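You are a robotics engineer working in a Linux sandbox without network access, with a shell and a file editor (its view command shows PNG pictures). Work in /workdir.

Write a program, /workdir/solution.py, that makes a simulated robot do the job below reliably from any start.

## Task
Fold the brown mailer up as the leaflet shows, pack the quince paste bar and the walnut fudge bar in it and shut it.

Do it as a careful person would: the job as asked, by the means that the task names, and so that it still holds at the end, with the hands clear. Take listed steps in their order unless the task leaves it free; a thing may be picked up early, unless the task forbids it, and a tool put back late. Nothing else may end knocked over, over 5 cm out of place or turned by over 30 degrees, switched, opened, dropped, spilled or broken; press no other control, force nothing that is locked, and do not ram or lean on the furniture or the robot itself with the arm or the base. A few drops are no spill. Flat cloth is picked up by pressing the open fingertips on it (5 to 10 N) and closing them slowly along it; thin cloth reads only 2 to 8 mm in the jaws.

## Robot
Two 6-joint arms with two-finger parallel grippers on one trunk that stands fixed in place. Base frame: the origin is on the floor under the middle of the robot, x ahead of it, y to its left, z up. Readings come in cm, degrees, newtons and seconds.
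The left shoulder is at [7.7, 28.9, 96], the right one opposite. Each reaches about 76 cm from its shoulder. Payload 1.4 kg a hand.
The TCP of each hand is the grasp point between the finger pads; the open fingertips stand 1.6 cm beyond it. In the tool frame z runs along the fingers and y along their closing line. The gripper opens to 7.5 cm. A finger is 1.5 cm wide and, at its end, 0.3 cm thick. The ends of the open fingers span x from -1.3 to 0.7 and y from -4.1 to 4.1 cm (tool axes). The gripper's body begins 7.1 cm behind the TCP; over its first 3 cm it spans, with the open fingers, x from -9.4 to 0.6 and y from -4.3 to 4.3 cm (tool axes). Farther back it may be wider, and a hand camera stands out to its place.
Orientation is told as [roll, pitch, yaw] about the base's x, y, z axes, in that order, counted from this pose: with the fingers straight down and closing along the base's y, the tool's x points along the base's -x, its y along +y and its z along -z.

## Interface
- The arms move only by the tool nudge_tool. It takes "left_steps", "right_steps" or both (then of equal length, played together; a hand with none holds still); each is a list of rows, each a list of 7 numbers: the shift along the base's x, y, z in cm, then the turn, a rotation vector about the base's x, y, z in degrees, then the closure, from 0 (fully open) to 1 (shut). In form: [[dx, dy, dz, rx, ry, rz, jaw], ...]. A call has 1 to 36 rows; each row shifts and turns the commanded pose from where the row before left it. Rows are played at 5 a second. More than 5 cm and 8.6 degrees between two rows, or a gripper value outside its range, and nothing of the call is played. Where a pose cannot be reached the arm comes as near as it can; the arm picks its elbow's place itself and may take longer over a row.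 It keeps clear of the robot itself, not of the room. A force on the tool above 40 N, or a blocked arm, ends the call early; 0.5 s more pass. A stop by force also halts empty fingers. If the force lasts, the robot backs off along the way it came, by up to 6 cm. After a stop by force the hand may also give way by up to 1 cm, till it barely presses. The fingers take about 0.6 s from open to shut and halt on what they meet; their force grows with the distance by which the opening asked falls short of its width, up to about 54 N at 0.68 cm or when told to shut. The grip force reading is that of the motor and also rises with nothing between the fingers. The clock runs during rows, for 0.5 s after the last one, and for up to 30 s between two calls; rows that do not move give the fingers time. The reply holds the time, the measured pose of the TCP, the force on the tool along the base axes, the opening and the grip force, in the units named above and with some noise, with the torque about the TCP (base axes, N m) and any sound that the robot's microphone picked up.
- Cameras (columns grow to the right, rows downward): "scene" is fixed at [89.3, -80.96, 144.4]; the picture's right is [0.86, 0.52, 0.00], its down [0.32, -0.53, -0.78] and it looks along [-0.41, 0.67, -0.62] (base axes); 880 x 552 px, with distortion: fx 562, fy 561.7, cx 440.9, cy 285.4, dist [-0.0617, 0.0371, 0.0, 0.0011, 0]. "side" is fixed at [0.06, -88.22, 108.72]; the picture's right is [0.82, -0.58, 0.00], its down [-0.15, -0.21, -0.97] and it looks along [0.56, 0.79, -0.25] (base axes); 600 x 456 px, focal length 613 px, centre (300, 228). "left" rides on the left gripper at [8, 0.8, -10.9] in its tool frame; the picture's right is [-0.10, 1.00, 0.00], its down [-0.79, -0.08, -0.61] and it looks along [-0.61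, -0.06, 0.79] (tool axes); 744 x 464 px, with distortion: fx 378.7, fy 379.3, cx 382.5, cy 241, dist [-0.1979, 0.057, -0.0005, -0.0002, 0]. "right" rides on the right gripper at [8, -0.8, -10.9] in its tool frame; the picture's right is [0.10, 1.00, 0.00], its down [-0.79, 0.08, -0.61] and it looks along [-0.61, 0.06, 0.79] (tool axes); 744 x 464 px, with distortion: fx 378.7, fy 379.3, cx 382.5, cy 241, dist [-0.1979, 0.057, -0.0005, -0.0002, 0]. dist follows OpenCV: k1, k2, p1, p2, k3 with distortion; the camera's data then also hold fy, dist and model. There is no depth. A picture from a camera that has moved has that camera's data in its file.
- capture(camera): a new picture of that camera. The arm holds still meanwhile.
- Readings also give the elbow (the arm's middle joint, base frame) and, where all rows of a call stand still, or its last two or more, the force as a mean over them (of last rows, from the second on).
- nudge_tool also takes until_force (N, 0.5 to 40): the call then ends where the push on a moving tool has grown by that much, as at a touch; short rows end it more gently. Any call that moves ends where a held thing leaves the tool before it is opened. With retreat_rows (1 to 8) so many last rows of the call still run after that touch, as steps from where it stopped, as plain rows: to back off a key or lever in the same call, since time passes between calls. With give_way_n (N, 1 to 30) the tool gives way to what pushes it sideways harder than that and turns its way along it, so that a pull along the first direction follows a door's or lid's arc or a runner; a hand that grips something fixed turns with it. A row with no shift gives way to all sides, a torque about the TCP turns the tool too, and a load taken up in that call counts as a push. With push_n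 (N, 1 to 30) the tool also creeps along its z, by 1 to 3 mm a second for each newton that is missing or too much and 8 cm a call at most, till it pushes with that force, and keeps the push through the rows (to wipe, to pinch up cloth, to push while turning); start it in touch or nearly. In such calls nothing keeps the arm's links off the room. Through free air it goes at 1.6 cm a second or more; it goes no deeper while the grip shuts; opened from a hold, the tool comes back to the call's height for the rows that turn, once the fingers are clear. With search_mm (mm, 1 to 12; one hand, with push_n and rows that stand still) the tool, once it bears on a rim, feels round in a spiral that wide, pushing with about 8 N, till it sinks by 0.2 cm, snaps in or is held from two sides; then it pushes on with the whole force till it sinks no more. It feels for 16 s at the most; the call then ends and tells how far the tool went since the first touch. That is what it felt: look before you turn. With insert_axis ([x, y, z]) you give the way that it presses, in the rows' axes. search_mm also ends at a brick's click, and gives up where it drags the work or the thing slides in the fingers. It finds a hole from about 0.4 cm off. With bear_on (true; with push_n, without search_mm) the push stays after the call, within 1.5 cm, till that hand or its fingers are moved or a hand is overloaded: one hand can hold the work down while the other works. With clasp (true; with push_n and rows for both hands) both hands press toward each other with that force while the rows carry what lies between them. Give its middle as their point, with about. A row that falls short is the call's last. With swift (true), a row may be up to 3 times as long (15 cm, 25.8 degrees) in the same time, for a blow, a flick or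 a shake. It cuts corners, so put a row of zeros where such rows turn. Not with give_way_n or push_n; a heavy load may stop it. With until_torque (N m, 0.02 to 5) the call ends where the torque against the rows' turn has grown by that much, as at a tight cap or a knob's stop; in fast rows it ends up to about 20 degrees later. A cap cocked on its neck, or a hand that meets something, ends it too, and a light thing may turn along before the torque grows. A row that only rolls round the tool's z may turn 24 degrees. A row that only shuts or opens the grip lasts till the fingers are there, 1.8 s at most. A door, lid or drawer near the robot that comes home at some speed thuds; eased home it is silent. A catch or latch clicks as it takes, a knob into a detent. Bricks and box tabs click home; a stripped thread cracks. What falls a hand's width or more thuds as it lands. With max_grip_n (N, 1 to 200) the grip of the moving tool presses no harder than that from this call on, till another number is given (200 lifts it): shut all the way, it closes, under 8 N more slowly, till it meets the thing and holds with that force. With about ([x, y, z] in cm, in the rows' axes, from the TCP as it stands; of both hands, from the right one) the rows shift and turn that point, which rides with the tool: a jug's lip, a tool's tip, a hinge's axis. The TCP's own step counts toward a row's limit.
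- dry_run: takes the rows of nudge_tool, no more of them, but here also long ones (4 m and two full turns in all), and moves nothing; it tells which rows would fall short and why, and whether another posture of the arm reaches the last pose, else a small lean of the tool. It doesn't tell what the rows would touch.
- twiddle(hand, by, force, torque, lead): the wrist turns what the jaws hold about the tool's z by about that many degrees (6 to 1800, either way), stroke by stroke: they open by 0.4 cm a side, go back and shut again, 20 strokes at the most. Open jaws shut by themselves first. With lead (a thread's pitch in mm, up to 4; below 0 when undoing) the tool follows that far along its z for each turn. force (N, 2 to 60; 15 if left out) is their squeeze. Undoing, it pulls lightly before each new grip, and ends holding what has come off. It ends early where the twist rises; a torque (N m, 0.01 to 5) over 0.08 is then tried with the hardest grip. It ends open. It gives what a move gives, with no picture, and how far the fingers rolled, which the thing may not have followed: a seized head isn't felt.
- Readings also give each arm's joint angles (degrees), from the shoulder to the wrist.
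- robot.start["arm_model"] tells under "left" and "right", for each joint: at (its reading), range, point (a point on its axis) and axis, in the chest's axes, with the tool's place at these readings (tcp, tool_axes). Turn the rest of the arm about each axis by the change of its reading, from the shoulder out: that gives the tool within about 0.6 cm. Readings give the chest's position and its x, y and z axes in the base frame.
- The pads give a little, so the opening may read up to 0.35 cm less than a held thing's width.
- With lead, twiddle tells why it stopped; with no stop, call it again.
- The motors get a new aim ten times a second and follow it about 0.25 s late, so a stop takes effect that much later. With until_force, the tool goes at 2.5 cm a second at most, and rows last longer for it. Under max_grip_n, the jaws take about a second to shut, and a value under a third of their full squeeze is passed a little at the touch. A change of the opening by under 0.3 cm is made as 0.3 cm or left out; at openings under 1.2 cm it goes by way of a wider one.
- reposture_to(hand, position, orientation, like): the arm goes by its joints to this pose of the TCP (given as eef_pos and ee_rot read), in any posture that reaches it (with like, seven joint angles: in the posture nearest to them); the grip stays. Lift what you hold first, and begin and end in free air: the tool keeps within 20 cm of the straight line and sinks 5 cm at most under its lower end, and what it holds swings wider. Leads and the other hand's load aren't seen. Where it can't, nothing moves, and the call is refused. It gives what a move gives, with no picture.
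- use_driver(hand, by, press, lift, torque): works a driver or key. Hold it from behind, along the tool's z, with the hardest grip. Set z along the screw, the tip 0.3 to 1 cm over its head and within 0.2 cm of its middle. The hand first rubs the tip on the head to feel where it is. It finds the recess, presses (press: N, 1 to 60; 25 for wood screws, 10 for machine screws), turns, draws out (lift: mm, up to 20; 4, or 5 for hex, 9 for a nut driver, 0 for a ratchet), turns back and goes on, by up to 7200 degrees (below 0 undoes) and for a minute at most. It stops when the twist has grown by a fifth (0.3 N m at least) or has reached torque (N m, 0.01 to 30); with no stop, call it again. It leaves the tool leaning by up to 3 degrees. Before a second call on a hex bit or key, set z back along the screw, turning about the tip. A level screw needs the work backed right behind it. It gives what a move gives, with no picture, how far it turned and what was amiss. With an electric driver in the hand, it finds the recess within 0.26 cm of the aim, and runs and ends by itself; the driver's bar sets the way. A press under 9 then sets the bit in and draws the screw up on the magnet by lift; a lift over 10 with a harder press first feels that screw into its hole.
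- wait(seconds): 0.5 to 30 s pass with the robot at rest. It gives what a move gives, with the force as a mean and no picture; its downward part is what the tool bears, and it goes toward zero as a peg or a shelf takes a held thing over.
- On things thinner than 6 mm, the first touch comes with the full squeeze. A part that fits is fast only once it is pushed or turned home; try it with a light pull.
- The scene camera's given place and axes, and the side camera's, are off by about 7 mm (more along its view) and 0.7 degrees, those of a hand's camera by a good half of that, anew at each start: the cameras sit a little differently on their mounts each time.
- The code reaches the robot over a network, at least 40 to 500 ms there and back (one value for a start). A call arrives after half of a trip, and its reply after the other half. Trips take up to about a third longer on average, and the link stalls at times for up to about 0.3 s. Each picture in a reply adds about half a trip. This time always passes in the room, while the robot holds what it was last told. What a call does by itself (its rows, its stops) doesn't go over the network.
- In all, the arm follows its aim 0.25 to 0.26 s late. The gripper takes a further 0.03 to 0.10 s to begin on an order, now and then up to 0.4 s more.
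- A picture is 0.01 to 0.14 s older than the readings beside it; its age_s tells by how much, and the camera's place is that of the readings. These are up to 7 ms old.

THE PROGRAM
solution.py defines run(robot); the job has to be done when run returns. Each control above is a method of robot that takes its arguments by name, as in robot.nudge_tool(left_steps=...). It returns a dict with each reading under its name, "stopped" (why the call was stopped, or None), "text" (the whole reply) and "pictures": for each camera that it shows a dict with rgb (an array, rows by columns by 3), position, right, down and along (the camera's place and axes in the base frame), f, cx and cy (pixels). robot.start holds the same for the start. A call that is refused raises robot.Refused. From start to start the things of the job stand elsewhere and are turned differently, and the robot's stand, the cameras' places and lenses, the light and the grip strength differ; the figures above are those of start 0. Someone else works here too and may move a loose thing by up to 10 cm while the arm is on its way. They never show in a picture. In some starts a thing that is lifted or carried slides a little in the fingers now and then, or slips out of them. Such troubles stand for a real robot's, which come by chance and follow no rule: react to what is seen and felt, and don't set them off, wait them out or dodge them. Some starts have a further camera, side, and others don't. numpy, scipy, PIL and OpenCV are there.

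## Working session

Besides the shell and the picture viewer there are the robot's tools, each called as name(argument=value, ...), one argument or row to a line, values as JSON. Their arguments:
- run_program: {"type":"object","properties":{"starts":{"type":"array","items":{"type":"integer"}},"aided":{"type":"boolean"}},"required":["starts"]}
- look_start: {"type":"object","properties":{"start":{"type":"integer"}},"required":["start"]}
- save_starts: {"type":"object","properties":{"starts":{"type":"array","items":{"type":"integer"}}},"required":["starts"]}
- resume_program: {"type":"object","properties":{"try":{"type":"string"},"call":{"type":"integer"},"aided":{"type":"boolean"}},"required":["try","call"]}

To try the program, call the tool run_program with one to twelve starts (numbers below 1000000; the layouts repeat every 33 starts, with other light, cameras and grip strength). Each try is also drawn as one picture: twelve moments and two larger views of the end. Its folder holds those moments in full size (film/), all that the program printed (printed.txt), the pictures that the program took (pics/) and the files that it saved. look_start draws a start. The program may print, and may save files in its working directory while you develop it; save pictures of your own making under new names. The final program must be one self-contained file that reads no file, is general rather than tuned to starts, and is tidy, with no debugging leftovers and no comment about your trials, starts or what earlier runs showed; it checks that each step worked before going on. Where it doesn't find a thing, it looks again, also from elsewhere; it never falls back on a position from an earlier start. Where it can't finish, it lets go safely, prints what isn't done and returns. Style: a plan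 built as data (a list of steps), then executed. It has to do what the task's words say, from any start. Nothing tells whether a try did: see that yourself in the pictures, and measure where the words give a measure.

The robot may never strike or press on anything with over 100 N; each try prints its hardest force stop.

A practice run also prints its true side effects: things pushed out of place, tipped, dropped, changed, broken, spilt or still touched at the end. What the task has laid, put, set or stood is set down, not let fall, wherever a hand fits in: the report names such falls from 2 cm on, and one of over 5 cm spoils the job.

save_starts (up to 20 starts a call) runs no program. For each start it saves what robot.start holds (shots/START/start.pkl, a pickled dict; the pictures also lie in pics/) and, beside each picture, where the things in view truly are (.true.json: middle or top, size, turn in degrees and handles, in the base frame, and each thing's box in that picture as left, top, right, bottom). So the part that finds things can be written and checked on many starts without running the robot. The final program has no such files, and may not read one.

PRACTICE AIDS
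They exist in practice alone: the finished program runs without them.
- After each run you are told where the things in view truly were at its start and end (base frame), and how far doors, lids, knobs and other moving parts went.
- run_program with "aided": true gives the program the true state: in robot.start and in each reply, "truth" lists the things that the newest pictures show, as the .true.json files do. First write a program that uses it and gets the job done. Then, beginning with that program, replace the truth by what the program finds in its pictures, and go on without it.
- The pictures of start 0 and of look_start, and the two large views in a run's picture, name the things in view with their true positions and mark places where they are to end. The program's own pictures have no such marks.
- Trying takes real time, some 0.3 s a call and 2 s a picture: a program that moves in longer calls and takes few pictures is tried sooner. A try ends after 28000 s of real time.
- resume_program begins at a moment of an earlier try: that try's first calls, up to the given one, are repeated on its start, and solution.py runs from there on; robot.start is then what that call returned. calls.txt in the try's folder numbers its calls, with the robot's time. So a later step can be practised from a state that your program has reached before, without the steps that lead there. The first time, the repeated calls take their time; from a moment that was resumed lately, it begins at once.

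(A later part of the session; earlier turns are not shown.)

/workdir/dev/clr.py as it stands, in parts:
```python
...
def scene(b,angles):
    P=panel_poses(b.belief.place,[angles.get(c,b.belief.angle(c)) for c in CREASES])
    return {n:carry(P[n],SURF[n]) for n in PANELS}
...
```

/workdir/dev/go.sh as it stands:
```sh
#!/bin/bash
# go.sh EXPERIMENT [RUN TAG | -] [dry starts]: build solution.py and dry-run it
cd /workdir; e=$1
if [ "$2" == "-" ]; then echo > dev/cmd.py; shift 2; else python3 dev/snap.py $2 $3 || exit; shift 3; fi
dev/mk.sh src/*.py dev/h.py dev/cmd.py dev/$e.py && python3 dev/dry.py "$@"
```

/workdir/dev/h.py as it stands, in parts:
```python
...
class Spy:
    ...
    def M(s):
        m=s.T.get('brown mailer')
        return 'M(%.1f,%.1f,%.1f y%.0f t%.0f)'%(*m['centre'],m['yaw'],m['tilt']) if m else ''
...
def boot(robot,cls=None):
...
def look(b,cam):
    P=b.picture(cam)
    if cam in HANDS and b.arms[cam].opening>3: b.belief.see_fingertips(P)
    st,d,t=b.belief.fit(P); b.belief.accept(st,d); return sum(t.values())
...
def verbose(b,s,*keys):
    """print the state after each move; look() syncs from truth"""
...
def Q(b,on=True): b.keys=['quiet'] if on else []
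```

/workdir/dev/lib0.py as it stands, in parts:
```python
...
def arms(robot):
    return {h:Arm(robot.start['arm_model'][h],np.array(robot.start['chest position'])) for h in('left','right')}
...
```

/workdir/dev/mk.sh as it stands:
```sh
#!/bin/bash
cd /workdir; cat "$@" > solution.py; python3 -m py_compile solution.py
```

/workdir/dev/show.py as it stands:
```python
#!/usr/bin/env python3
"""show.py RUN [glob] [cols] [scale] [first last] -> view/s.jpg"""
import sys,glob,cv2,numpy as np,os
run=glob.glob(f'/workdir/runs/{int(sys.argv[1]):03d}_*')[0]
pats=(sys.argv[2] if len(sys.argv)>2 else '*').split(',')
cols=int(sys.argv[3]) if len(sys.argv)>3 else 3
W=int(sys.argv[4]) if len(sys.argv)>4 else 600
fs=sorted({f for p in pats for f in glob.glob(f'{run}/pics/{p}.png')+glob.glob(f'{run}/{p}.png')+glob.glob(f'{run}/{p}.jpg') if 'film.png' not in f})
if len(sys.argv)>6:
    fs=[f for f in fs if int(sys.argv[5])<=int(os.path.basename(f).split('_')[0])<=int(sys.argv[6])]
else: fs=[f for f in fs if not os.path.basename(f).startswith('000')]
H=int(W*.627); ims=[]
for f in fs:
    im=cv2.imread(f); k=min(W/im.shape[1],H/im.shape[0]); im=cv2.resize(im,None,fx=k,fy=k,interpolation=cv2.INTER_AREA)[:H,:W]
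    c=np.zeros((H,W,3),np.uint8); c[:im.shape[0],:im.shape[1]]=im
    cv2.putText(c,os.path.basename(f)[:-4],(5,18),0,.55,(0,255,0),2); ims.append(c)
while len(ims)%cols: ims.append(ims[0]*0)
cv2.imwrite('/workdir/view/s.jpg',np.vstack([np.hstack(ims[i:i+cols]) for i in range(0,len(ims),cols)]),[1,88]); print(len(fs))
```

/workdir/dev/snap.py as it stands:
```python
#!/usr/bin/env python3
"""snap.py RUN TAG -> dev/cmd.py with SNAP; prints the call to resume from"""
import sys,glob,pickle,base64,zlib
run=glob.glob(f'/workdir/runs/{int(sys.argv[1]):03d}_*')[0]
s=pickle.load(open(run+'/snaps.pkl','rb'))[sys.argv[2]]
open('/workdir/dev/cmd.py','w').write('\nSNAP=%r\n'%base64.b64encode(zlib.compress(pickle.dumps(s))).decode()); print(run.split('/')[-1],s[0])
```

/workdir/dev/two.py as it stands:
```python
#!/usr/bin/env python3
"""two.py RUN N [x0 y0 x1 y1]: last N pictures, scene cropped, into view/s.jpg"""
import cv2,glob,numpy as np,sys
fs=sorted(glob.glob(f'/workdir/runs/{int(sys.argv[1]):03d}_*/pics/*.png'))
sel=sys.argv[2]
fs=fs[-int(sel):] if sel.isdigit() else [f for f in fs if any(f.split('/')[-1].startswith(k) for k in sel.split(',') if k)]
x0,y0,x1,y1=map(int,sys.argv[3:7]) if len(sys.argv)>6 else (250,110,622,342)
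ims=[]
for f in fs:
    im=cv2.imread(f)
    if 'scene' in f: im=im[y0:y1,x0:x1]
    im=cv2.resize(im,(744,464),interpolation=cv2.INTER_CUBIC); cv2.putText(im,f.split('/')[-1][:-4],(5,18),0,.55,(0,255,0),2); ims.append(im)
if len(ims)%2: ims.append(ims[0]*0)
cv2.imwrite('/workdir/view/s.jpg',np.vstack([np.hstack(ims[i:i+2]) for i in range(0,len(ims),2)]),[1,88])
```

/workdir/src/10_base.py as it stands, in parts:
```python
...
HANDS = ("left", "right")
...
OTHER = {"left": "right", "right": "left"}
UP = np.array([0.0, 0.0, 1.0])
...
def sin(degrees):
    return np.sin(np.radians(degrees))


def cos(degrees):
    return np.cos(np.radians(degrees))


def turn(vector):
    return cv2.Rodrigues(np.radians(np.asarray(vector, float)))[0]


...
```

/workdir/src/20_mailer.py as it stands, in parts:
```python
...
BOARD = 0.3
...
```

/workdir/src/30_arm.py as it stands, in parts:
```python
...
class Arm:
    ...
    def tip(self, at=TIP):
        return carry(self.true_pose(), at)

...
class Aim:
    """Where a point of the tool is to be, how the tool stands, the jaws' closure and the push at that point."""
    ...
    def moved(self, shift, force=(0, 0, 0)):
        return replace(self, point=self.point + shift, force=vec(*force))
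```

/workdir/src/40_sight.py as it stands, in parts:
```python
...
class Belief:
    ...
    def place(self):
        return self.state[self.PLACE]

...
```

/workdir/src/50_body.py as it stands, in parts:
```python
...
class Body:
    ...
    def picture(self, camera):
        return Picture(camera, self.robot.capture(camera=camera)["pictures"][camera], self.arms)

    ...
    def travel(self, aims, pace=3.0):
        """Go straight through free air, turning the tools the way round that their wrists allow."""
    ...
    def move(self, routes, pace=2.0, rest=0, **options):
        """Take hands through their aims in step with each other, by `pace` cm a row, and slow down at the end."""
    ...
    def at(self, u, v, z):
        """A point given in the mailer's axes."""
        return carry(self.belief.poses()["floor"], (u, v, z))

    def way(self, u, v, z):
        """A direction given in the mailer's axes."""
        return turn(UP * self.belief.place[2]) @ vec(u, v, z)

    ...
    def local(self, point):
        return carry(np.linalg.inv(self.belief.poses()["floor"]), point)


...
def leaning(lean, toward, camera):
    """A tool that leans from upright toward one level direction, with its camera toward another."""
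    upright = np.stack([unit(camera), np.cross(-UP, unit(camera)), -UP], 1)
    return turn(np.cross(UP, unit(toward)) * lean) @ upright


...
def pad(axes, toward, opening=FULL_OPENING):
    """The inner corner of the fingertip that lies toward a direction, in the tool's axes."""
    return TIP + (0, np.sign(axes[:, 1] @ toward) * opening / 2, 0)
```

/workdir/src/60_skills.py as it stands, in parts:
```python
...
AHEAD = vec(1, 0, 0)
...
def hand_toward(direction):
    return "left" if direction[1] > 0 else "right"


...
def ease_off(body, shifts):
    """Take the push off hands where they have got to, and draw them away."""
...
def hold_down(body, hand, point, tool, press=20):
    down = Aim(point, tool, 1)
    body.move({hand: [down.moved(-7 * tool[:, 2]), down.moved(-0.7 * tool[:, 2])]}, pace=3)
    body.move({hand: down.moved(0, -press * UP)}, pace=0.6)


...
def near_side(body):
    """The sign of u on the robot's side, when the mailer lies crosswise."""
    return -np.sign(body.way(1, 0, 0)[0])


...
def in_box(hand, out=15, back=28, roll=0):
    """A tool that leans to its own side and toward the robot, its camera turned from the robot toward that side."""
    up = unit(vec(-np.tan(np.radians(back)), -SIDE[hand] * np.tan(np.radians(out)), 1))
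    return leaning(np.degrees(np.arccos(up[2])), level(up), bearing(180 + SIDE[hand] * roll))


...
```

```bash
cd /workdir; head -12 runs/040*/printed.txt; grep -il "click\|sound\|thud" runs/*/printed.txt runs/*/calls.txt; python3 - <<'E'
import json,glob
d=json.load(open(glob.glob('/workdir/shots/22/pics/*scene.true.json')[0]))
for t in (d if isinstance(d,list) else d.get('things',d)):
    if any(k in t['name'] for k in('right','inside')) or t['name']=='brown mailer': print({k:v for k,v in t.items() if k!='box'})
E
```

```text
open w 3.13 0.6 [ 8.  -0.7  2.1] bwall=86 fwall=86 Rin=58 Rout=89 Rtop=98 M(41.1,0.1,74.1 y-89 t0) []
30 w 0.87 31.1 [ 8.3 -0.4  2.2] bwall=86 fwall=86 Rin=109 Rout=90 Rtop=71 M(41.3,1.0,74.2 y-89 t1) []
time: 435.6
left_eef_pos: [34.95, 17.67, 87.36]
left_ee_rot: [-12.2, -24.7, 2.6]
left_ft_force: [0.6, -0.6, 0.5]
left_mean force: [1.12, -0.61, -0.19]
left_ft_torque: [0.0, -0.04, 0.05]
left_width: 0.0
left_grasp_force: 39.1
left_joint angles: [19.0, -0.3, 0.0, 132.1, 20.9, 87.4, 19.5]
left_elbow: [7.67, 29.41, 122.42]
{'name': 'brown mailer', 'centre': [42.1, -17.7, 74.1], 'size': [18.6, 11.3, 0.3], 'yaw': 6.0, 'tilt': 0, 'foot_top_z': [74.0, 74.3]}
{'name': 'brown mailer inside', 'top': [42.0, -17.3, 74.3], 'size': [14.2, 8.6], 'yaw': 6.0}
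{'name': 'brown mailer right lid wing', 'centre': [50.8, 0.5, 74.1], 'handles': [[52.8, 1.9, 74.1]], 'moves': 'turns', 'axis': [0.1, -1.0, 0.0], 'pivot': [48.6, 0.1, 74.1], 'now': 0.0, 'shut_open': [90.0, 0.0]}
{'name': 'brown mailer right back ear', 'centre': [52.7, -8.1, 74.1], 'handles': [[54.6, -8.2, 74.1]], 'moves': 'turns', 'axis': [0.1, -1.0, 0.0], 'pivot': [50.2, -8.1, 74.1], 'now': 0.0, 'shut_open': [90.0, 0.0]}
```

```bash
cd /workdir; cat > dev/e10.py <<'E'

def run(robot):
    s,b=boot(robot); verbose(b,s); Q(b)
    b.move({'right':Aim(b.at(22,-4,16),in_box('right'),1)},pace=3)
    R=leaning(15,b.way(-1,0,0),b.way(-1,0,0))
    b.travel({'left':Aim(b.at(-1,-.5,12),R,0)})
    b.move({'left':Aim(b.at(2,-.5,3.5),R,0)},rest=3); b.picture('left'); print(s.T['brown mailer right inner wall'],s.T['brown mailer right wall top'],s.T['brown mailer right outer wall'],s.T['brown mailer'])
    b.move({'left':Aim(b.at(2,-.5,4),leaning(35,b.way(-1,0,0),b.way(-1,0,0)),0)},rest=3); b.picture('left')
E
dev/go.sh e10 40 up
```

```text
040_start22 211
22 
Traceback (most recent call last):
  File "/workdir/dev/dry.py", line 24, in <module>
    with contextlib.redirect_stdout(out): G['run'](F)
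                                          ~~~~~~~~^^^
  File "solution.py", line 1120, in run
    b.move({'left':Aim(b.at(2,-.5,3.5),R,0)},rest=3); b.picture('left'); print(s.T['brown mailer right inner wall'],s.T['brown mailer right wall top'],s.T['brown mailer right outer wall'],s.T['brown mailer'])
                                                                               ~~~^^^^^^^^^^^^^^^^^^^^^^^^^^^^^^^^^
KeyError: 'brown mailer right inner wall'
```

resume_program(
  try="040_start22",
  call=211,
  aided=true,
)

```text
start 22: the program ran to its end; ended at 451 s after 6 calls; force stops 0; side effects: none; picture: runs/041_start22/film.png
truly, at the start (base frame, cm): brown mailer middle [42.1, -17.7, 74.1], turned 6.0 degrees; quince paste bar middle [35.1, 20.1, 74.9], turned -131.0 degrees; brown mailer inside top [42.0, -17.3, 74.3], turned 6.0 degrees; walnut fudge bar middle [43.0, -50.0, 74.8], turned -104.0 degrees; brown mailer left lid wing middle [30.0, -1.5, 74.1], turned to 0.0 degrees (shut 90.0, open 0.0); brown mailer tuck flap middle [39.6, 7.6, 74.1], turned to -0.0 degrees (shut 90.0, open 0.0); brown mailer left back ear middle [29.8, -10.3, 74.1], turned to 0.0 degrees (shut 90.0, open 0.0); brown mailer lid middle [40.4, -0.5, 74.1], turned to -0.0 degrees (shut 90.0, open 0.0); brown mailer back wall middle [41.2, -9.0, 74.1], turned to -0.0 degrees (shut 90.0, open 0.0); brown mailer left outer wall middle [29.7, -18.9, 74.1], turned to -0.0 degrees (shut 90.0, open 0.0); brown mailer left wall top middle [26.4, -19.2, 74.1], turned to -0.0 degrees (shut 90.0, open 0.0); brown mailer left inner wall middle [23.1, -19.6, 74.1], turned to -0.0 degrees (shut 90.0, open 0.0); brown mailer right lid wing middle [50.8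, 0.5, 74.1], turned to 0.0 degrees (shut 90.0, open 0.0); brown mailer right back ear middle [52.7, -8.1, 74.1], turned to 0.0 degrees (shut 90.0, open 0.0); brown mailer left front ear middle [31.5, -27.3, 74.1], turned to -0.0 degrees (shut 90.0, open 0.0); brown mailer front wall middle [42.9, -26.3, 74.1], turned to 0.0 degrees (shut 90.0, open 0.0)
truly, at the end (base frame, cm): brown mailer middle [41.3, 0.9, 74.1], turned -89.0 degrees; quince paste bar middle [33.9, 42.3, 74.9], turned -144.0 degrees; brown mailer inside top [41.7, 0.9, 74.3], turned -89.0 degrees; walnut fudge bar middle [43.0, -50.0, 74.8], turned -104.0 degrees; brown mailer front wall middle [35.4, 0.8, 77.2], turned to 85.9 degrees (shut 90.0, open 0.0); brown mailer back wall middle [47.2, 1.0, 77.2], turned to 85.8 degrees (shut 90.0, open 0.0); brown mailer right inner wall middle [41.5, -7.7, 77.5], turned to 108.9 degrees (shut 90.0, open 0.0); brown mailer right wall top middle [41.5, -8.1, 80.4], turned to 69.6 degrees (shut 90.0, open 0.0); brown mailer right outer wall middle [41.5, -8.4, 77.2], turned to 89.8 degrees (shut 90.0, open 0.0); brown mailer right front ear middle [38.1, -8.2, 77.2], turned to 89.5 degrees (shut 90.0, open 0.0); brown mailer right back ear middle [44.8, -8.0, 77.2], turned to 89.5 degrees (shut 90.0, open 0.0); brown mailer lid middle [48.6, 1.0, 85.6], turned to -8.6 degrees (shut 90.0, open 0.0); brown mailer left front ear middle [37.7, 10.0, 77.2], turned to 85.2 degrees (shut 90.0, open 0.0); brown mailer left back ear middle [44.5, 10.3, 77.2], turned to 81.8 degrees (shut 90.0, open 0.0); brown mailer right lid wing middle [48.8, -9.4, 85.7], turned to 0.6 degrees (shut 90.0, open 0.0); brown mailer left outer wall middle [41.0, 13.3, 74.2],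 turned to 0.0 degrees (shut 90.0, open 0.0)
truly, parts that move: brown mailer left lid wing turns from 90 (shut) to 0 (open) degrees: 0 at the start, -0.1 to 0 on the way, -0.1 at the end; brown mailer tuck flap turns from 90 (shut) to 0 (open) degrees: -0 at the start, -0 to 10.4 on the way, 10.4 at the end; brown mailer left back ear turns from 90 (shut) to 0 (open) degrees: 0 at the start, 0 to 81.8 on the way, 81.8 at the end; brown mailer lid turns from 90 (shut) to 0 (open) degrees: -0 at the start, -8.6 to -0 on the way, -8.6 at the end; brown mailer back wall turns from 90 (shut) to 0 (open) degrees: -0 at the start, -0 to 86 on the way, 85.8 at the end; brown mailer left outer wall turns from 90 (shut) to 0 (open) degrees: -0 at the start, -0 to -0 on the way, 0 at the end; brown mailer left wall top turns from 90 (shut) to 0 (open) degrees: -0 at the start, -0 to -0 on the way, -0 at the end; brown mailer left inner wall turns from 90 (shut) to 0 (open) degrees: -0 at the start, -0 to -0 on the way, -0 at the end
{'name': 'brown mailer right inner wall', 'centre': [41.5, -7.7, 77.5], 'handles': [[41.5, -7.7, 75.3]], 'moves': 'turns', 'axis': [-1.0, -0.02, 0.0], 'pivot': [41.5, -7.8, 80.5], 'now': 108.9, 'shut_open': [90.0, 0.0]} {'name': 'brown mailer right wall top', 'centre': [41.5, -8.1, 80.4], 'moves': 'turns', 'axis': [-1.0, -0.02, 0.0], 'pivot': [41.5, -8.5, 80.3], 'now': 69.6, 'shut_open': [90.0, 0.0]} {'name': 'brown mailer right outer wall', 'centre': [41.5, -8.4, 77.2], 'moves': 'turns', 'axis': [-1.0, -0.02, 0.0], 'pivot': [41.5, -8.4, 74.1], 'now': 89.8, 'shut_open': [90.0, 0.0]} {'name': 'brown mailer', 'centre': [41.3, 0.9, 74.1], 'size': [18.6, 11.3, 0.3], 'yaw': -89.0, 'tilt': 0, 'foot_top_z': [74.0, 74.3]}
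```

```bash
cd /workdir; python3 - <<'E'
import cv2,glob,numpy as np
fs=sorted(glob.glob('/workdir/runs/041*/pics/*left.png'))[-2:]
ims=[cv2.imread(f) for f in fs]
top=np.hstack(ims)
z=[cv2.resize((np.clip(im[120:352,196:568]*1.5,0,255)).astype(np.uint8),None,fx=2,fy=2,interpolation=cv2.INTER_CUBIC) for im in ims]
cv2.imwrite('view/s.jpg',np.vstack([top,np.hstack(z)]),[1,92])
E
```

```text
(no output)
```

View /workdir/view/s.jpg

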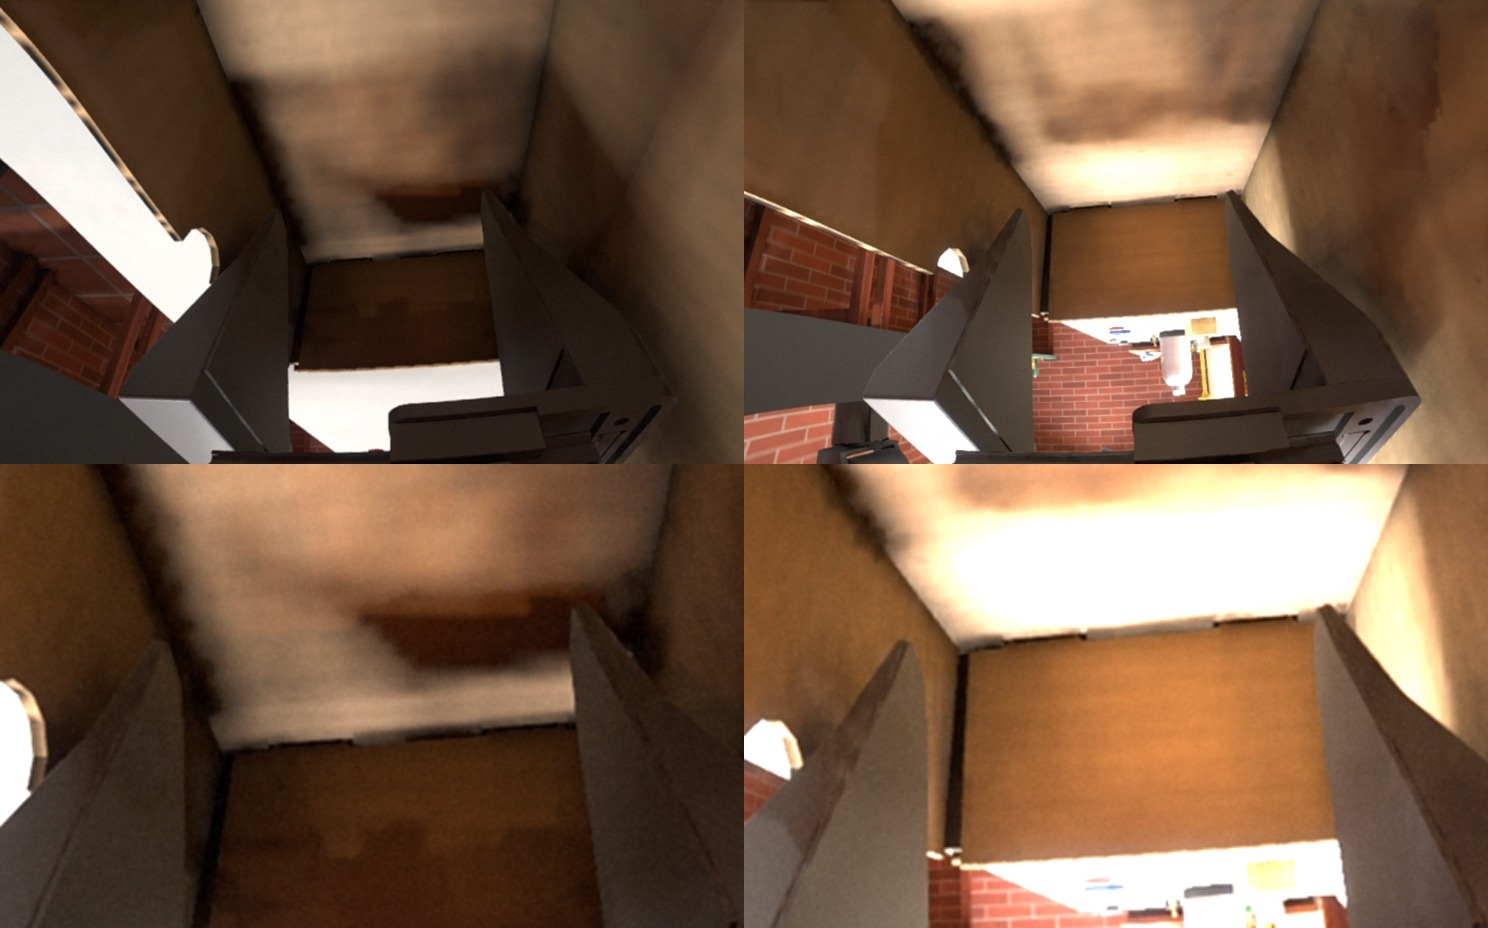

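```bash
cd /workdir; ls runs/022*/pics | head -80 | tr '\n' ' '; dev/show.py 22 '*left,*right' 6 300
```

```text
000_left.json 000_left.png 000_right.json 000_right.png 000_scene.json 000_scene.png 000_side.json 000_side.png 002_scene.json 002_scene.png 004_left.json 004_left.png 007_left.json 007_left.png 009_left.json 009_left.png 012_left.json 012_left.png 014_left.json 014_left.png 017_left.json 017_left.png 019_left.json 019_left.png 022_left.json 022_left.png 024_left.json 024_left.png 027_left.json 027_left.png 029_left.json 029_left.png 032_left.json 032_left.png 034_left.json 034_left.png 037_left.json 037_left.png 039_left.json 039_left.png 042_left.json 042_left.png 046_right.json 046_right.png 048_right.json 048_right.png 051_right.json 051_right.png 053_right.json 053_right.png 056_right.json 056_right.png 058_right.json 058_right.png 061_right.json 061_right.png 063_right.json 063_right.png 066_right.json 066_right.png 068_right.json 068_right.png 071_right.json 071_right.png 073_right.json 073_right.png 076_right.json 076_right.png 078_right.json 078_right.png 081_right.json 081_right.png 083_right.json 083_right.png 32
```

View /workdir/view/s.jpg

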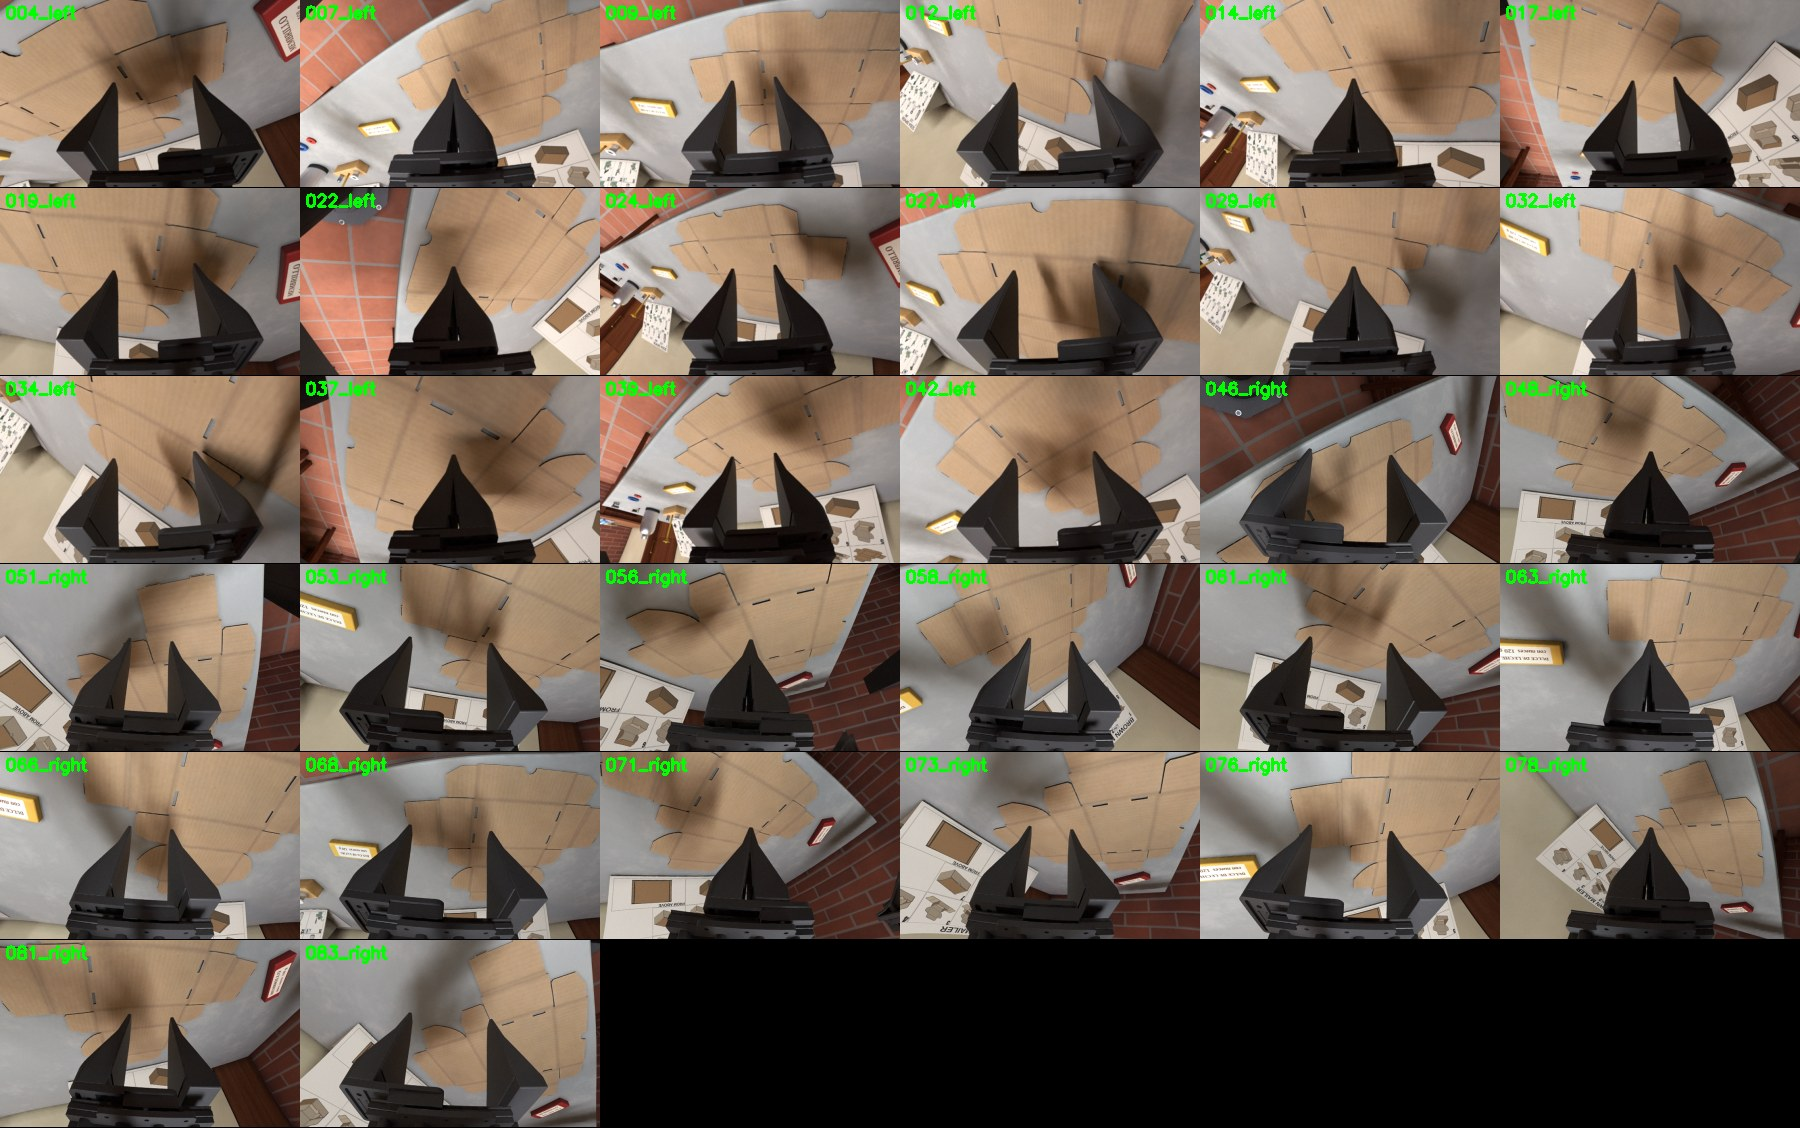

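```bash
cd /workdir; python3 - <<'E'
import cv2,glob,numpy as np
fs=sorted(glob.glob('/workdir/runs/041*/pics/*left.png'))[-2:]
a,b=[cv2.imread(f) for f in fs]
def z(im,x0,y0,g): 
    c=im[y0:y0+50,x0:x0+200].astype(float)/255
    return cv2.resize((np.clip(c*g,0,1)**.7*255).astype(np.uint8),None,fx=8,fy=8,interpolation=cv2.INTER_CUBIC)
cv2.imwrite('view/s.jpg',np.vstack([z(a,295,232,2.5),z(b,295,180,1.1)]),[1,92])
E
```

```text
(no output)
```

View /workdir/view/s.jpg

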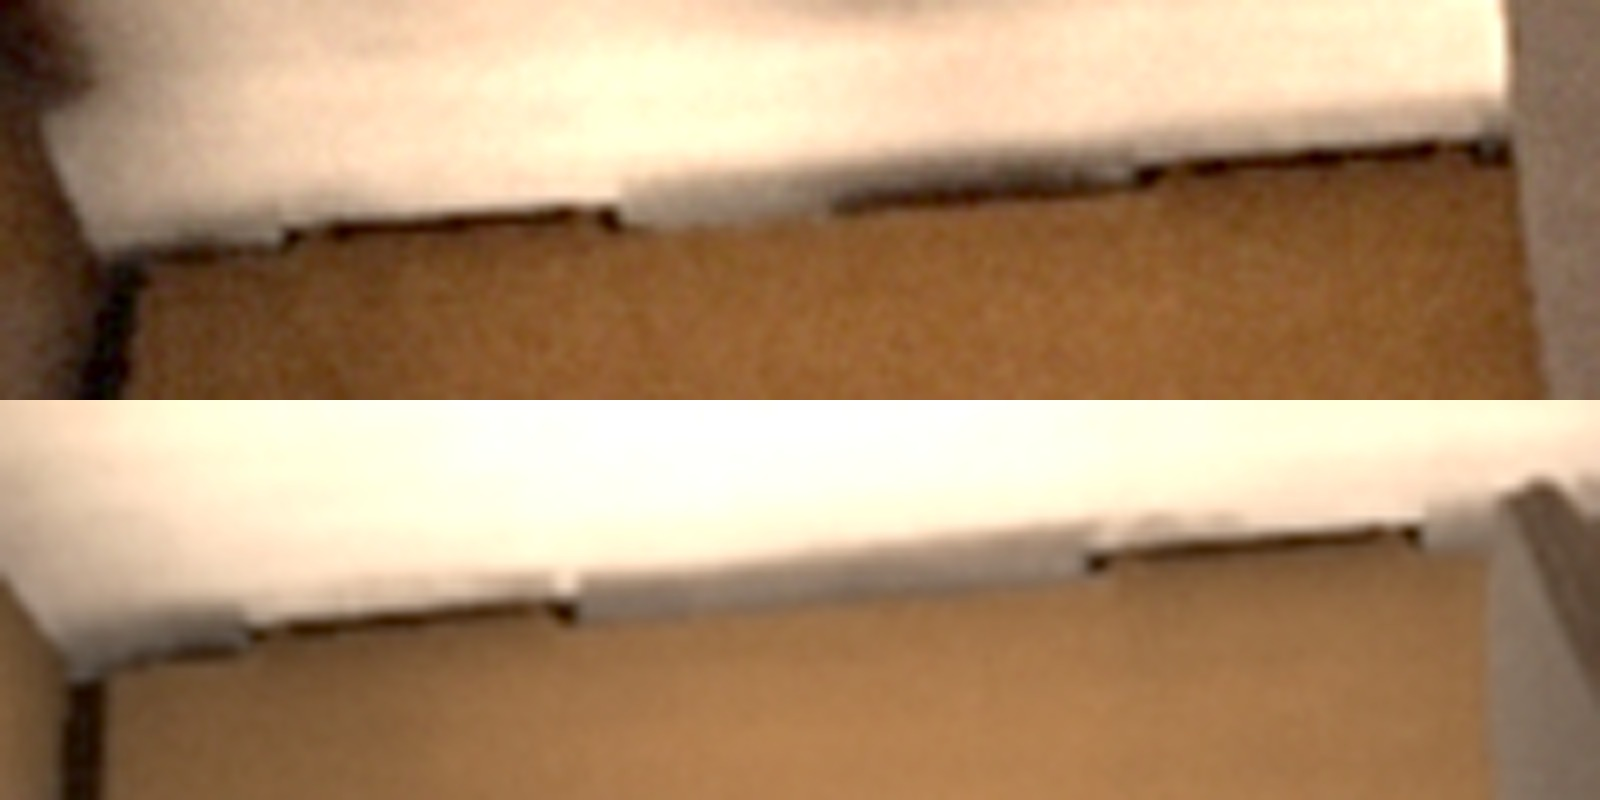

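```bash
cd /workdir
cat > dev/e11.py <<'E'

def run(robot):
    s,b=boot(robot); verbose(b,s); b.look(); Q(b)
    u=near_side(b); out=b.way(u,0,0); back=b.way(0,1,0); hand=hand_toward(-back); o=OTHER[hand]
    hold_down(b,o,b.at(0,9,BOARD),leaning(32,back,-AHEAD))
    tool=leaning(10,out,-back); at=pad(tool,out,3.4); A=b.arms[hand]
    def aim(x,f=0,z=.3): return Aim(b.at(u*x,-3,z),tool,1-3.4/7.5,-f*UP,at)
    b.travel({hand:aim(7.2,0,5)}); b.move({hand:[aim(7.2,0,1),aim(7.2,7)]},pace=.5,rest=2)
    for x in list(np.arange(7.5,12.1,.3))+list(np.arange(11.5,5,-.4)):
        b.move({hand:aim(x,7)},rest=1); print('%.1f'%x,b.local(A.tip(at)).round(2),(turn(-UP*b.belief.place[2])@A.force).round(0))
        if abs(x-10.5)<.05: b.picture(hand)
    ease_off(b,{h:5*UP for h in HANDS})
E
dev/go.sh e11 30 A
```

```text
030_start22 25
22 dry ok 30 s []
```

resume_program(
  try="030_start22",
  call=25,
  aided=true,
)

```text
start 22: the program ran to its end; ended at 95 s after 40 calls; force stops 0; side effects: none; picture: runs/042_start22/film.png
truly, at the start (base frame, cm): brown mailer middle [42.1, -17.7, 74.1], turned 6.0 degrees; quince paste bar middle [35.1, 20.1, 74.9], turned -131.0 degrees; brown mailer inside top [42.0, -17.3, 74.3], turned 6.0 degrees; walnut fudge bar middle [43.0, -50.0, 74.8], turned -104.0 degrees; brown mailer left lid wing middle [30.0, -1.5, 74.1], turned to 0.0 degrees (shut 90.0, open 0.0); brown mailer tuck flap middle [39.6, 7.6, 74.1], turned to -0.0 degrees (shut 90.0, open 0.0); brown mailer left back ear middle [29.8, -10.3, 74.1], turned to 0.0 degrees (shut 90.0, open 0.0); brown mailer lid middle [40.4, -0.5, 74.1], turned to -0.0 degrees (shut 90.0, open 0.0); brown mailer back wall middle [41.2, -9.0, 74.1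], turned to -0.0 degrees (shut 90.0, open 0.0); brown mailer left outer wall middle [29.7, -18.9, 74.1], turned to -0.0 degrees (shut 90.0, open 0.0); brown mailer left wall top middle [26.4, -19.2, 74.1], turned to -0.0 degrees (shut 90.0, open 0.0); brown mailer left inner wall middle [23.1, -19.6, 74.1], turned to -0.0 degrees (shut 90.0, open 0.0); brown mailer right lid wing middle [50.8, 0.5, 74.1], turned to 0.0 degrees (shut 90.0, open 0.0); brown mailer right back ear middle [52.7, -8.1, 74.1], turned to 0.0 degrees (shut 90.0, open 0.0); brown mailer left front ear middle [31.5, -27.3, 74.1], turned to -0.0 degrees (shut 90.0, open 0.0); brown mailer front wall middle [42.9, -26.3, 74.1], turned to 0.0 degrees (shut 90.0, open 0.0)
truly, at the end (base frame, cm): brown mailer middle [40.1, -10.3, 74.2], turned 3.0 degrees; quince paste bar middle [34.3, 21.7, 74.9], turned -144.0 degrees; brown mailer inside top [40.1, -9.9, 74.3], turned 3.0 degrees; walnut fudge bar middle [43.0, -50.0, 74.8], turned -104.0 degrees; brown mailer back wall middle [39.7, -1.6, 74.2], turned to -0.0 degrees (shut 90.0, open 0.0); brown mailer left outer wall middle [27.7, -10.9, 74.2], turned to 0.0 degrees (shut 90.0, open 0.0); brown mailer lid middle [39.3, 6.9, 74.2], turned to 0.0 degrees (shut 90.0, open 0.0); brown mailer left front ear middle [29.0, -19.4, 74.2], turned to 0.0 degrees (shut 90.0, open 0.0); brown mailer left wall top middle [24.3, -11.1, 74.2], turned to -0.0 degrees (shut 90.0, open 0.0); brown mailer front wall middle [40.5, -19.0, 74.2], turned to 0.0 degrees (shut 90.0, open 0.0); brown mailer right back ear middle [51.1, -1.2, 74.2], turned to 0.1 degrees (shut 90.0, open 0.0); brown mailer left back ear middle [28.2, -2.3, 74.2], turned to 0.1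 degrees (shut 90.0, open 0.0); brown mailer left inner wall middle [21.0, -11.2, 74.2], turned to -0.0 degrees (shut 90.0, open 0.0); brown mailer right lid wing middle [49.7, 7.5, 74.2], turned to 0.1 degrees (shut 90.0, open 0.0); brown mailer left lid wing middle [28.8, 6.5, 74.2], turned to 0.1 degrees (shut 90.0, open 0.0); brown mailer tuck flap middle [38.9, 15.1, 74.2], turned to 0.0 degrees (shut 90.0, open 0.0)
truly, parts that move: brown mailer left lid wing turns from 90 (shut) to 0 (open) degrees: 0 at the start, 0 to 0.1 on the way, 0.1 at the end; brown mailer tuck flap turns from 90 (shut) to 0 (open) degrees: -0 at the start, -0 to -0 on the way, 0 at the end; brown mailer left back ear turns from 90 (shut) to 0 (open) degrees: 0 at the start, 0 to 0.1 on the way, 0.1 at the end; brown mailer lid turns from 90 (shut) to 0 (open) degrees: -0 at the start, -0 to -0 on the way, 0 at the end; brown mailer back wall turns from 90 (shut) to 0 (open) degrees: -0 at the start, -0 to -0 on the way, -0 at the end; brown mailer left outer wall turns from 90 (shut) to 0 (open) degrees: -0 at the start, -0 to -0 on the way, 0 at the end; brown mailer left wall top turns from 90 (shut) to 0 (open) degrees: -0 at the start, -0 to -0 on the way, -0 at the end; brown mailer left inner wall turns from 90 (shut) to 0 (open) degrees: -0 at the start, -0 to -0 on the way, -0 at the end
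look M(40.1,-10.3,74.2 y3 t0) 
7.5 [-7.49 -2.91  0.6 ] [-1.  0. 11.]
7.8 [-7.49 -2.88  0.6 ] [2. 1. 9.]
8.1 [-7.5  -2.84  0.64] [1. 1. 8.]
8.4 [-7.5  -2.85  0.63] [2. 1. 8.]
8.7 [-7.5  -2.85  0.6 ] [2. 0. 6.]
9.0 [-7.5  -2.84  0.61] [ 4. -1.  6.]
9.3 [-7.5  -2.83  0.6 ] [ 4. -1.  5.]
9.6 [-7.52 -2.85  0.6 ] [ 4. -2.  5.]
9.9 [-7.76 -2.78  0.64] [ 4. -0.  4.]
10.2 [-7.99 -2.71  0.63] [4. 0. 4.]
10.5 [-8.65 -2.55  0.51] [ 3. -0.  4.]
10.8 [-8.66 -2.55  0.51] [ 5. -0.  4.]
11.1 [-8.68 -2.55  0.51] [ 5. -1.  3.]
11.4 [-8.69 -2.57  0.52] [ 6. -1.  3.]
11.7 [-8.72 -2.57  0.54] [ 7. -2.  1.]
12.0 [-8.71 -2.57  0.53] [ 7. -2.  1.]
11.5 [-8.74 -2.59  0.53] [ 4. -2.  3.]
11.1 [-8.75 -2.57  0.51] [ 3. -1.  5.]
10.7 [-8.71 -2.59  0.5 ] [ 1. -1.  6.]
10.3 [-8.6  -2.55  0.39] [ 2. -1.  5.]
9.9 [-8.58 -2.6   0.39] [ 1. -0.  6.]
9.5 [-8.53 -2.65  0.38] [-1.  0.  7.]
9.1 [-8.53 -2.67  0.38] [-1. -1.  8.]
8.7 [-8.53 -2.67  0.37] [-0.  0.  8.]
8.3 [-8.54 -2.71  0.31] [-2.  0.  9.]
7.9 [-8.54 -2.74  0.34] [-2.  0. 10.]
7.5 [-8.53 -2.76  0.34] [-3.  1. 10.]
7.1 [-8.52 -2.8   0.3 ] [-4.  1. 11.]
6.7 [-8.53 -2.81  0.31] [-4.  1. 12.]
6.3 [-8.49 -2.82  0.31] [-6.  1. 12.]
5.9 [-8.5  -2.82  0.31] [-6.  1. 13.]
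5.5 [-8.49 -2.85  0.33] [-7.  2. 13.]
5.1 [-8.49 -2.88  0.37] [-7.  3. 14.]
```

```bash
cd /workdir
cat > dev/e10.py <<'E'

def run(robot):
    s,b=boot(robot); verbose(b,s); hand='right'; Q(b)
    A=b.arms[hand]
    def an(k): return s.T.get('brown mailer right '+k,{'now':0})['now']
    def st(t):
        o,p,i=an('outer wall'),an('wall top'),an('inner wall')
        u=9.32+6.1*cos(o)+.68*cos(o+p)+6.17*cos(o+p+i); z=.15+6.1*sin(o)+.68*sin(o+p)+6.17*sin(o+p+i)
        print(t,'w',A.opening,s.r['right_grasp_force'],b.local(A.tip()).round(1),o,p,i,'tab %.2f %.2f'%(u,z),s.M(),b.sounds)
    here=Aim(b.at(8.3,-1,1.5),A.aim.axes,.58)
    b.move({hand:here},rest=3,max_grip_n=200); st('open')
    for w in (2.8,2.45,2.1,1.75,1.4,1.3,1.2,1.1,1.0,.9,.8):
        b.move({hand: Aim(b.at(9.5-w/2,-1,1.4),here.axes,1-w/7.5)}, rest=3); st(w)
    b.move({hand: A.aim.moved(0,-8*UP)}, rest=3); st('down')
    b.move({hand: replace(A.aim,jaw=.83)}, rest=3); st('down')
    b.move({hand: replace(here, jaw=.6)}, rest=3); st('open')
E
dev/go.sh e10 39 down
```

```text
039_start22 206
22 dry ok 15 s []
```

resume_program(
  try="039_start22",
  call=206,
  aided=true,
)

```text
start 22: the program ran to its end; ended at 456 s after 15 calls; force stops 0; side effects: none; picture: runs/043_start22/film.png
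truly, at the start (base frame, cm): brown mailer middle [42.1, -17.7, 74.1], turned 6.0 degrees; quince paste bar middle [35.1, 20.1, 74.9], turned -131.0 degrees; brown mailer inside top [42.0, -17.3, 74.3], turned 6.0 degrees; walnut fudge bar middle [43.0, -50.0, 74.8], turned -104.0 degrees; brown mailer left lid wing middle [30.0, -1.5, 74.1], turned to 0.0 degrees (shut 90.0, open 0.0); brown mailer tuck flap middle [39.6, 7.6, 74.1], turned to -0.0 degrees (shut 90.0, open 0.0); brown mailer left back ear middle [29.8, -10.3, 74.1], turned to 0.0 degrees (shut 90.0, open 0.0); brown mailer lid middle [40.4, -0.5, 74.1], turned to -0.0 degrees (shut 90.0, open 0.0); brown mailer back wall middle [41.2, -9.0, 74.1], turned to -0.0 degrees (shut 90.0, open 0.0); brown mailer left outer wall middle [29.7, -18.9, 74.1], turned to -0.0 degrees (shut 90.0, open 0.0); brown mailer left wall top middle [26.4, -19.2, 74.1], turned to -0.0 degrees (shut 90.0, open 0.0); brown mailer left inner wall middle [23.1, -19.6, 74.1], turned to -0.0 degrees (shut 90.0, open 0.0); brown mailer right lid wing middle [50.8, 0.5, 74.1], turned to 0.0 degrees (shut 90.0, open 0.0); brown mailer right back ear middle [52.7, -8.1, 74.1], turned to 0.0 degrees (shut 90.0, open 0.0); brown mailer left front ear middle [31.5, -27.3, 74.1], turned to -0.0 degrees (shut 90.0, open 0.0); brown mailer front wall middle [42.9, -26.3, 74.1], turned to 0.0 degrees (shut 90.0, open 0.0)
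truly, at the end (base frame, cm): brown mailer middle [41.1, 0.1, 74.1], turned -89.0 degrees; quince paste bar middle [33.9, 42.3, 74.9], turned -144.0 degrees; brown mailer inside top [41.5, 0.1, 74.3], turned -89.0 degrees; walnut fudge bar middle [43.0, -50.0, 74.8], turned -104.0 degrees; brown mailer right inner wall middle [41.2, -8.5, 77.5], turned to 109.3 degrees (shut 90.0, open 0.0); brown mailer right outer wall middle [41.2, -9.2, 77.2], turned to 89.9 degrees (shut 90.0, open 0.0); brown mailer right front ear middle [37.8, -8.9, 77.2], turned to 89.5 degrees (shut 90.0, open 0.0); brown mailer right wall top middle [41.2, -8.9, 80.4], turned to 69.4 degrees (shut 90.0, open 0.0); brown mailer front wall middle [35.2, 0.1, 77.2], turned to 85.8 degrees (shut 90.0, open 0.0); brown mailer back wall middle [46.9, 0.2, 77.2], turned to 85.6 degrees (shut 90.0, open 0.0); brown mailer right lid wing middle [48.6, -10.2, 85.7], turned to 0.5 degrees (shut 90.0, open 0.0); brown mailer left front ear middle [37.6, 9.3, 77.2], turned to 85.0 degrees (shut 90.0, open 0.0); brown mailer left inner wall middle [40.8, 19.3, 74.2], turned to 0.3 degrees (shut 90.0, open 0.0); brown mailer left wall top middle [40.8, 15.9, 74.2], turned to 0.3 degrees (shut 90.0, open 0.0); brown mailer left outer wall middle [40.9, 12.5, 74.2], turned to 0.0 degrees (shut 90.0, open 0.0); brown mailer lid middle [48.4, 0.2, 85.6], turned to -8.6 degrees (shut 90.0, open 0.0)
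truly, parts that move: brown mailer left lid wing turns from 90 (shut) to 0 (open) degrees: 0 at the start, -0.1 to 0 on the way, -0.1 at the end; brown mailer tuck flap turns from 90 (shut) to 0 (open) degrees: -0 at the start, -0 to -0 on the way, -0 at the end; brown mailer left back ear turns from 90 (shut) to 0 (open) degrees: 0 at the start, 0 to 0 on the way, 0 at the end; brown mailer lid turns from 90 (shut) to 0 (open) degrees: -0 at the start, -8.6 to -0 on the way, -8.6 at the end; brown mailer back wall turns from 90 (shut) to 0 (open) degrees: -0 at the start, -0 to 86 on the way, 85.6 at the end; brown mailer left outer wall turns from 90 (shut) to 0 (open) degrees: -0 at the start, -0 to 0.4 on the way, 0 at the end; brown mailer left wall top turns from 90 (shut) to 0 (open) degrees: -0 at the start, -0 to 0.4 on the way, 0.3 at the end; brown mailer left inner wall turns from 90 (shut) to 0 (open) degrees: -0 at the start, -0 to 0.3 on the way, 0.3 at the end
open w 3.13 0.6 [ 7.9 -0.7  1.9] 89.5 97.9 58.2 tab 6.15 0.54 M(41.1,0.1,74.1 y-89 t0) []
2.8 w 2.78 1.0 [ 7.8 -0.4  1.9] 88.6 82.4 78.4 tab 6.63 0.58 M(41.3,0.5,74.2 y-88 t0) []
2.45 w 2.32 5.0 [ 8.  -0.3  1.8] 88.9 86.7 78.5 tab 7.07 0.37 M(41.4,0.7,74.1 y-88 t0) []
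2.1 w 2.15 7.3 [ 8.  -0.3  1.8] 88.9 83.6 83.0 tab 7.22 0.36 M(41.4,0.7,74.1 y-88 t0) []
1.75 w 1.83 4.7 [ 8.1 -0.2  1.8] 89.1 77.0 93.0 tab 7.59 0.35 M(41.4,0.8,74.1 y-88 t0) []
  EXTRA 212 {'stopped in row 5 (right hand)': 'the held thing left the tool; the commanded pose is now the measured one'} stopped in row 5 (right hand): the held thing left the tool; the commanded pose is now the measured one
1.4 w 1.45 4.4 [ 8.4 -0.4  1.7] 89.5 71.3 102.8 tab 8.04 0.34 M(41.4,0.7,74.1 y-89 t0) []
  EXTRA 213 {'stopped in row 2 (right hand)': 'the held thing left the tool; the commanded pose is now the measured one'} stopped in row 2 (right hand): the held thing left the tool; the commanded pose is now the measured one
1.3 w 1.3 2.8 [ 8.3 -0.5  1.7] 89.6 70.0 105.5 tab 8.20 0.34 M(41.4,0.7,74.1 y-89 t0) []
1.2 w 1.3 2.6 [ 8.3 -0.3  1.8] 89.6 70.0 105.6 tab 8.21 0.34 M(41.4,0.8,74.1 y-89 t0) []
  EXTRA 215 {'stopped in row 5 (right hand)': 'the held thing left the tool; the commanded pose is now the measured one'} stopped in row 5 (right hand): the held thing left the tool; the commanded pose is now the measured one
1.1 w 1.1 4.3 [ 8.5 -0.5  1.7] 89.8 69.6 108.2 tab 8.45 0.32 M(41.4,0.6,74.2 y-89 t0) []
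1.0 w 1.1 4.6 [ 8.6 -0.5  1.7] 89.8 69.6 108.3 tab 8.46 0.32 M(41.4,0.6,74.1 y-89 t0) []
  EXTRA 217 {'stopped in row 2 (right hand)': 'the held thing left the tool; the commanded pose is now the measured one'} stopped in row 2 (right hand): the held thing left the tool; the commanded pose is now the measured one
0.9 w 1.04 2.4 [ 9.1 -1.   1.4] 89.9 69.3 109.4 tab 8.54 0.32 M(41.2,0.2,74.1 y-89 t0) []
0.8 w 0.87 20.3 [ 9.  -1.   1.4] 90.0 70.1 110.0 tab 8.69 0.31 M(41.2,0.2,74.2 y-89 t0) []
down w 0.87 20.9 [ 9.  -1.   1.4] 90.0 70.3 109.8 tab 8.69 0.31 M(41.1,0.2,74.1 y-89 t0) []
down w 1.19 0.5 [ 9.3 -1.6  0.9] 89.8 69.4 109.4 tab 8.55 0.32 M(41.0,-0.1,74.1 y-89 t0) []
open w 3.04 0.0 [ 8.4 -1.1  1.5] 89.9 69.4 109.3 tab 8.54 0.32 M(41.1,0.1,74.1 y-89 t0) []
```

```bash
cd /workdir
python3 - <<'E'
import cv2,glob,numpy as np
fs=sorted(glob.glob('/workdir/runs/042*/pics/*.png')); print(fs[-3:])
a=cv2.imread(fs[-1])
cv2.imwrite('view/s.jpg',np.hstack([a,cv2.resize(a[130:285,280:528],(744,464),interpolation=cv2.INTER_CUBIC)]),[1,92])
E
```

```text
['/workdir/runs/042_start22/pics/034_scene.png', '/workdir/runs/042_start22/pics/035_scene.png', '/workdir/runs/042_start22/pics/055_right.png']
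```

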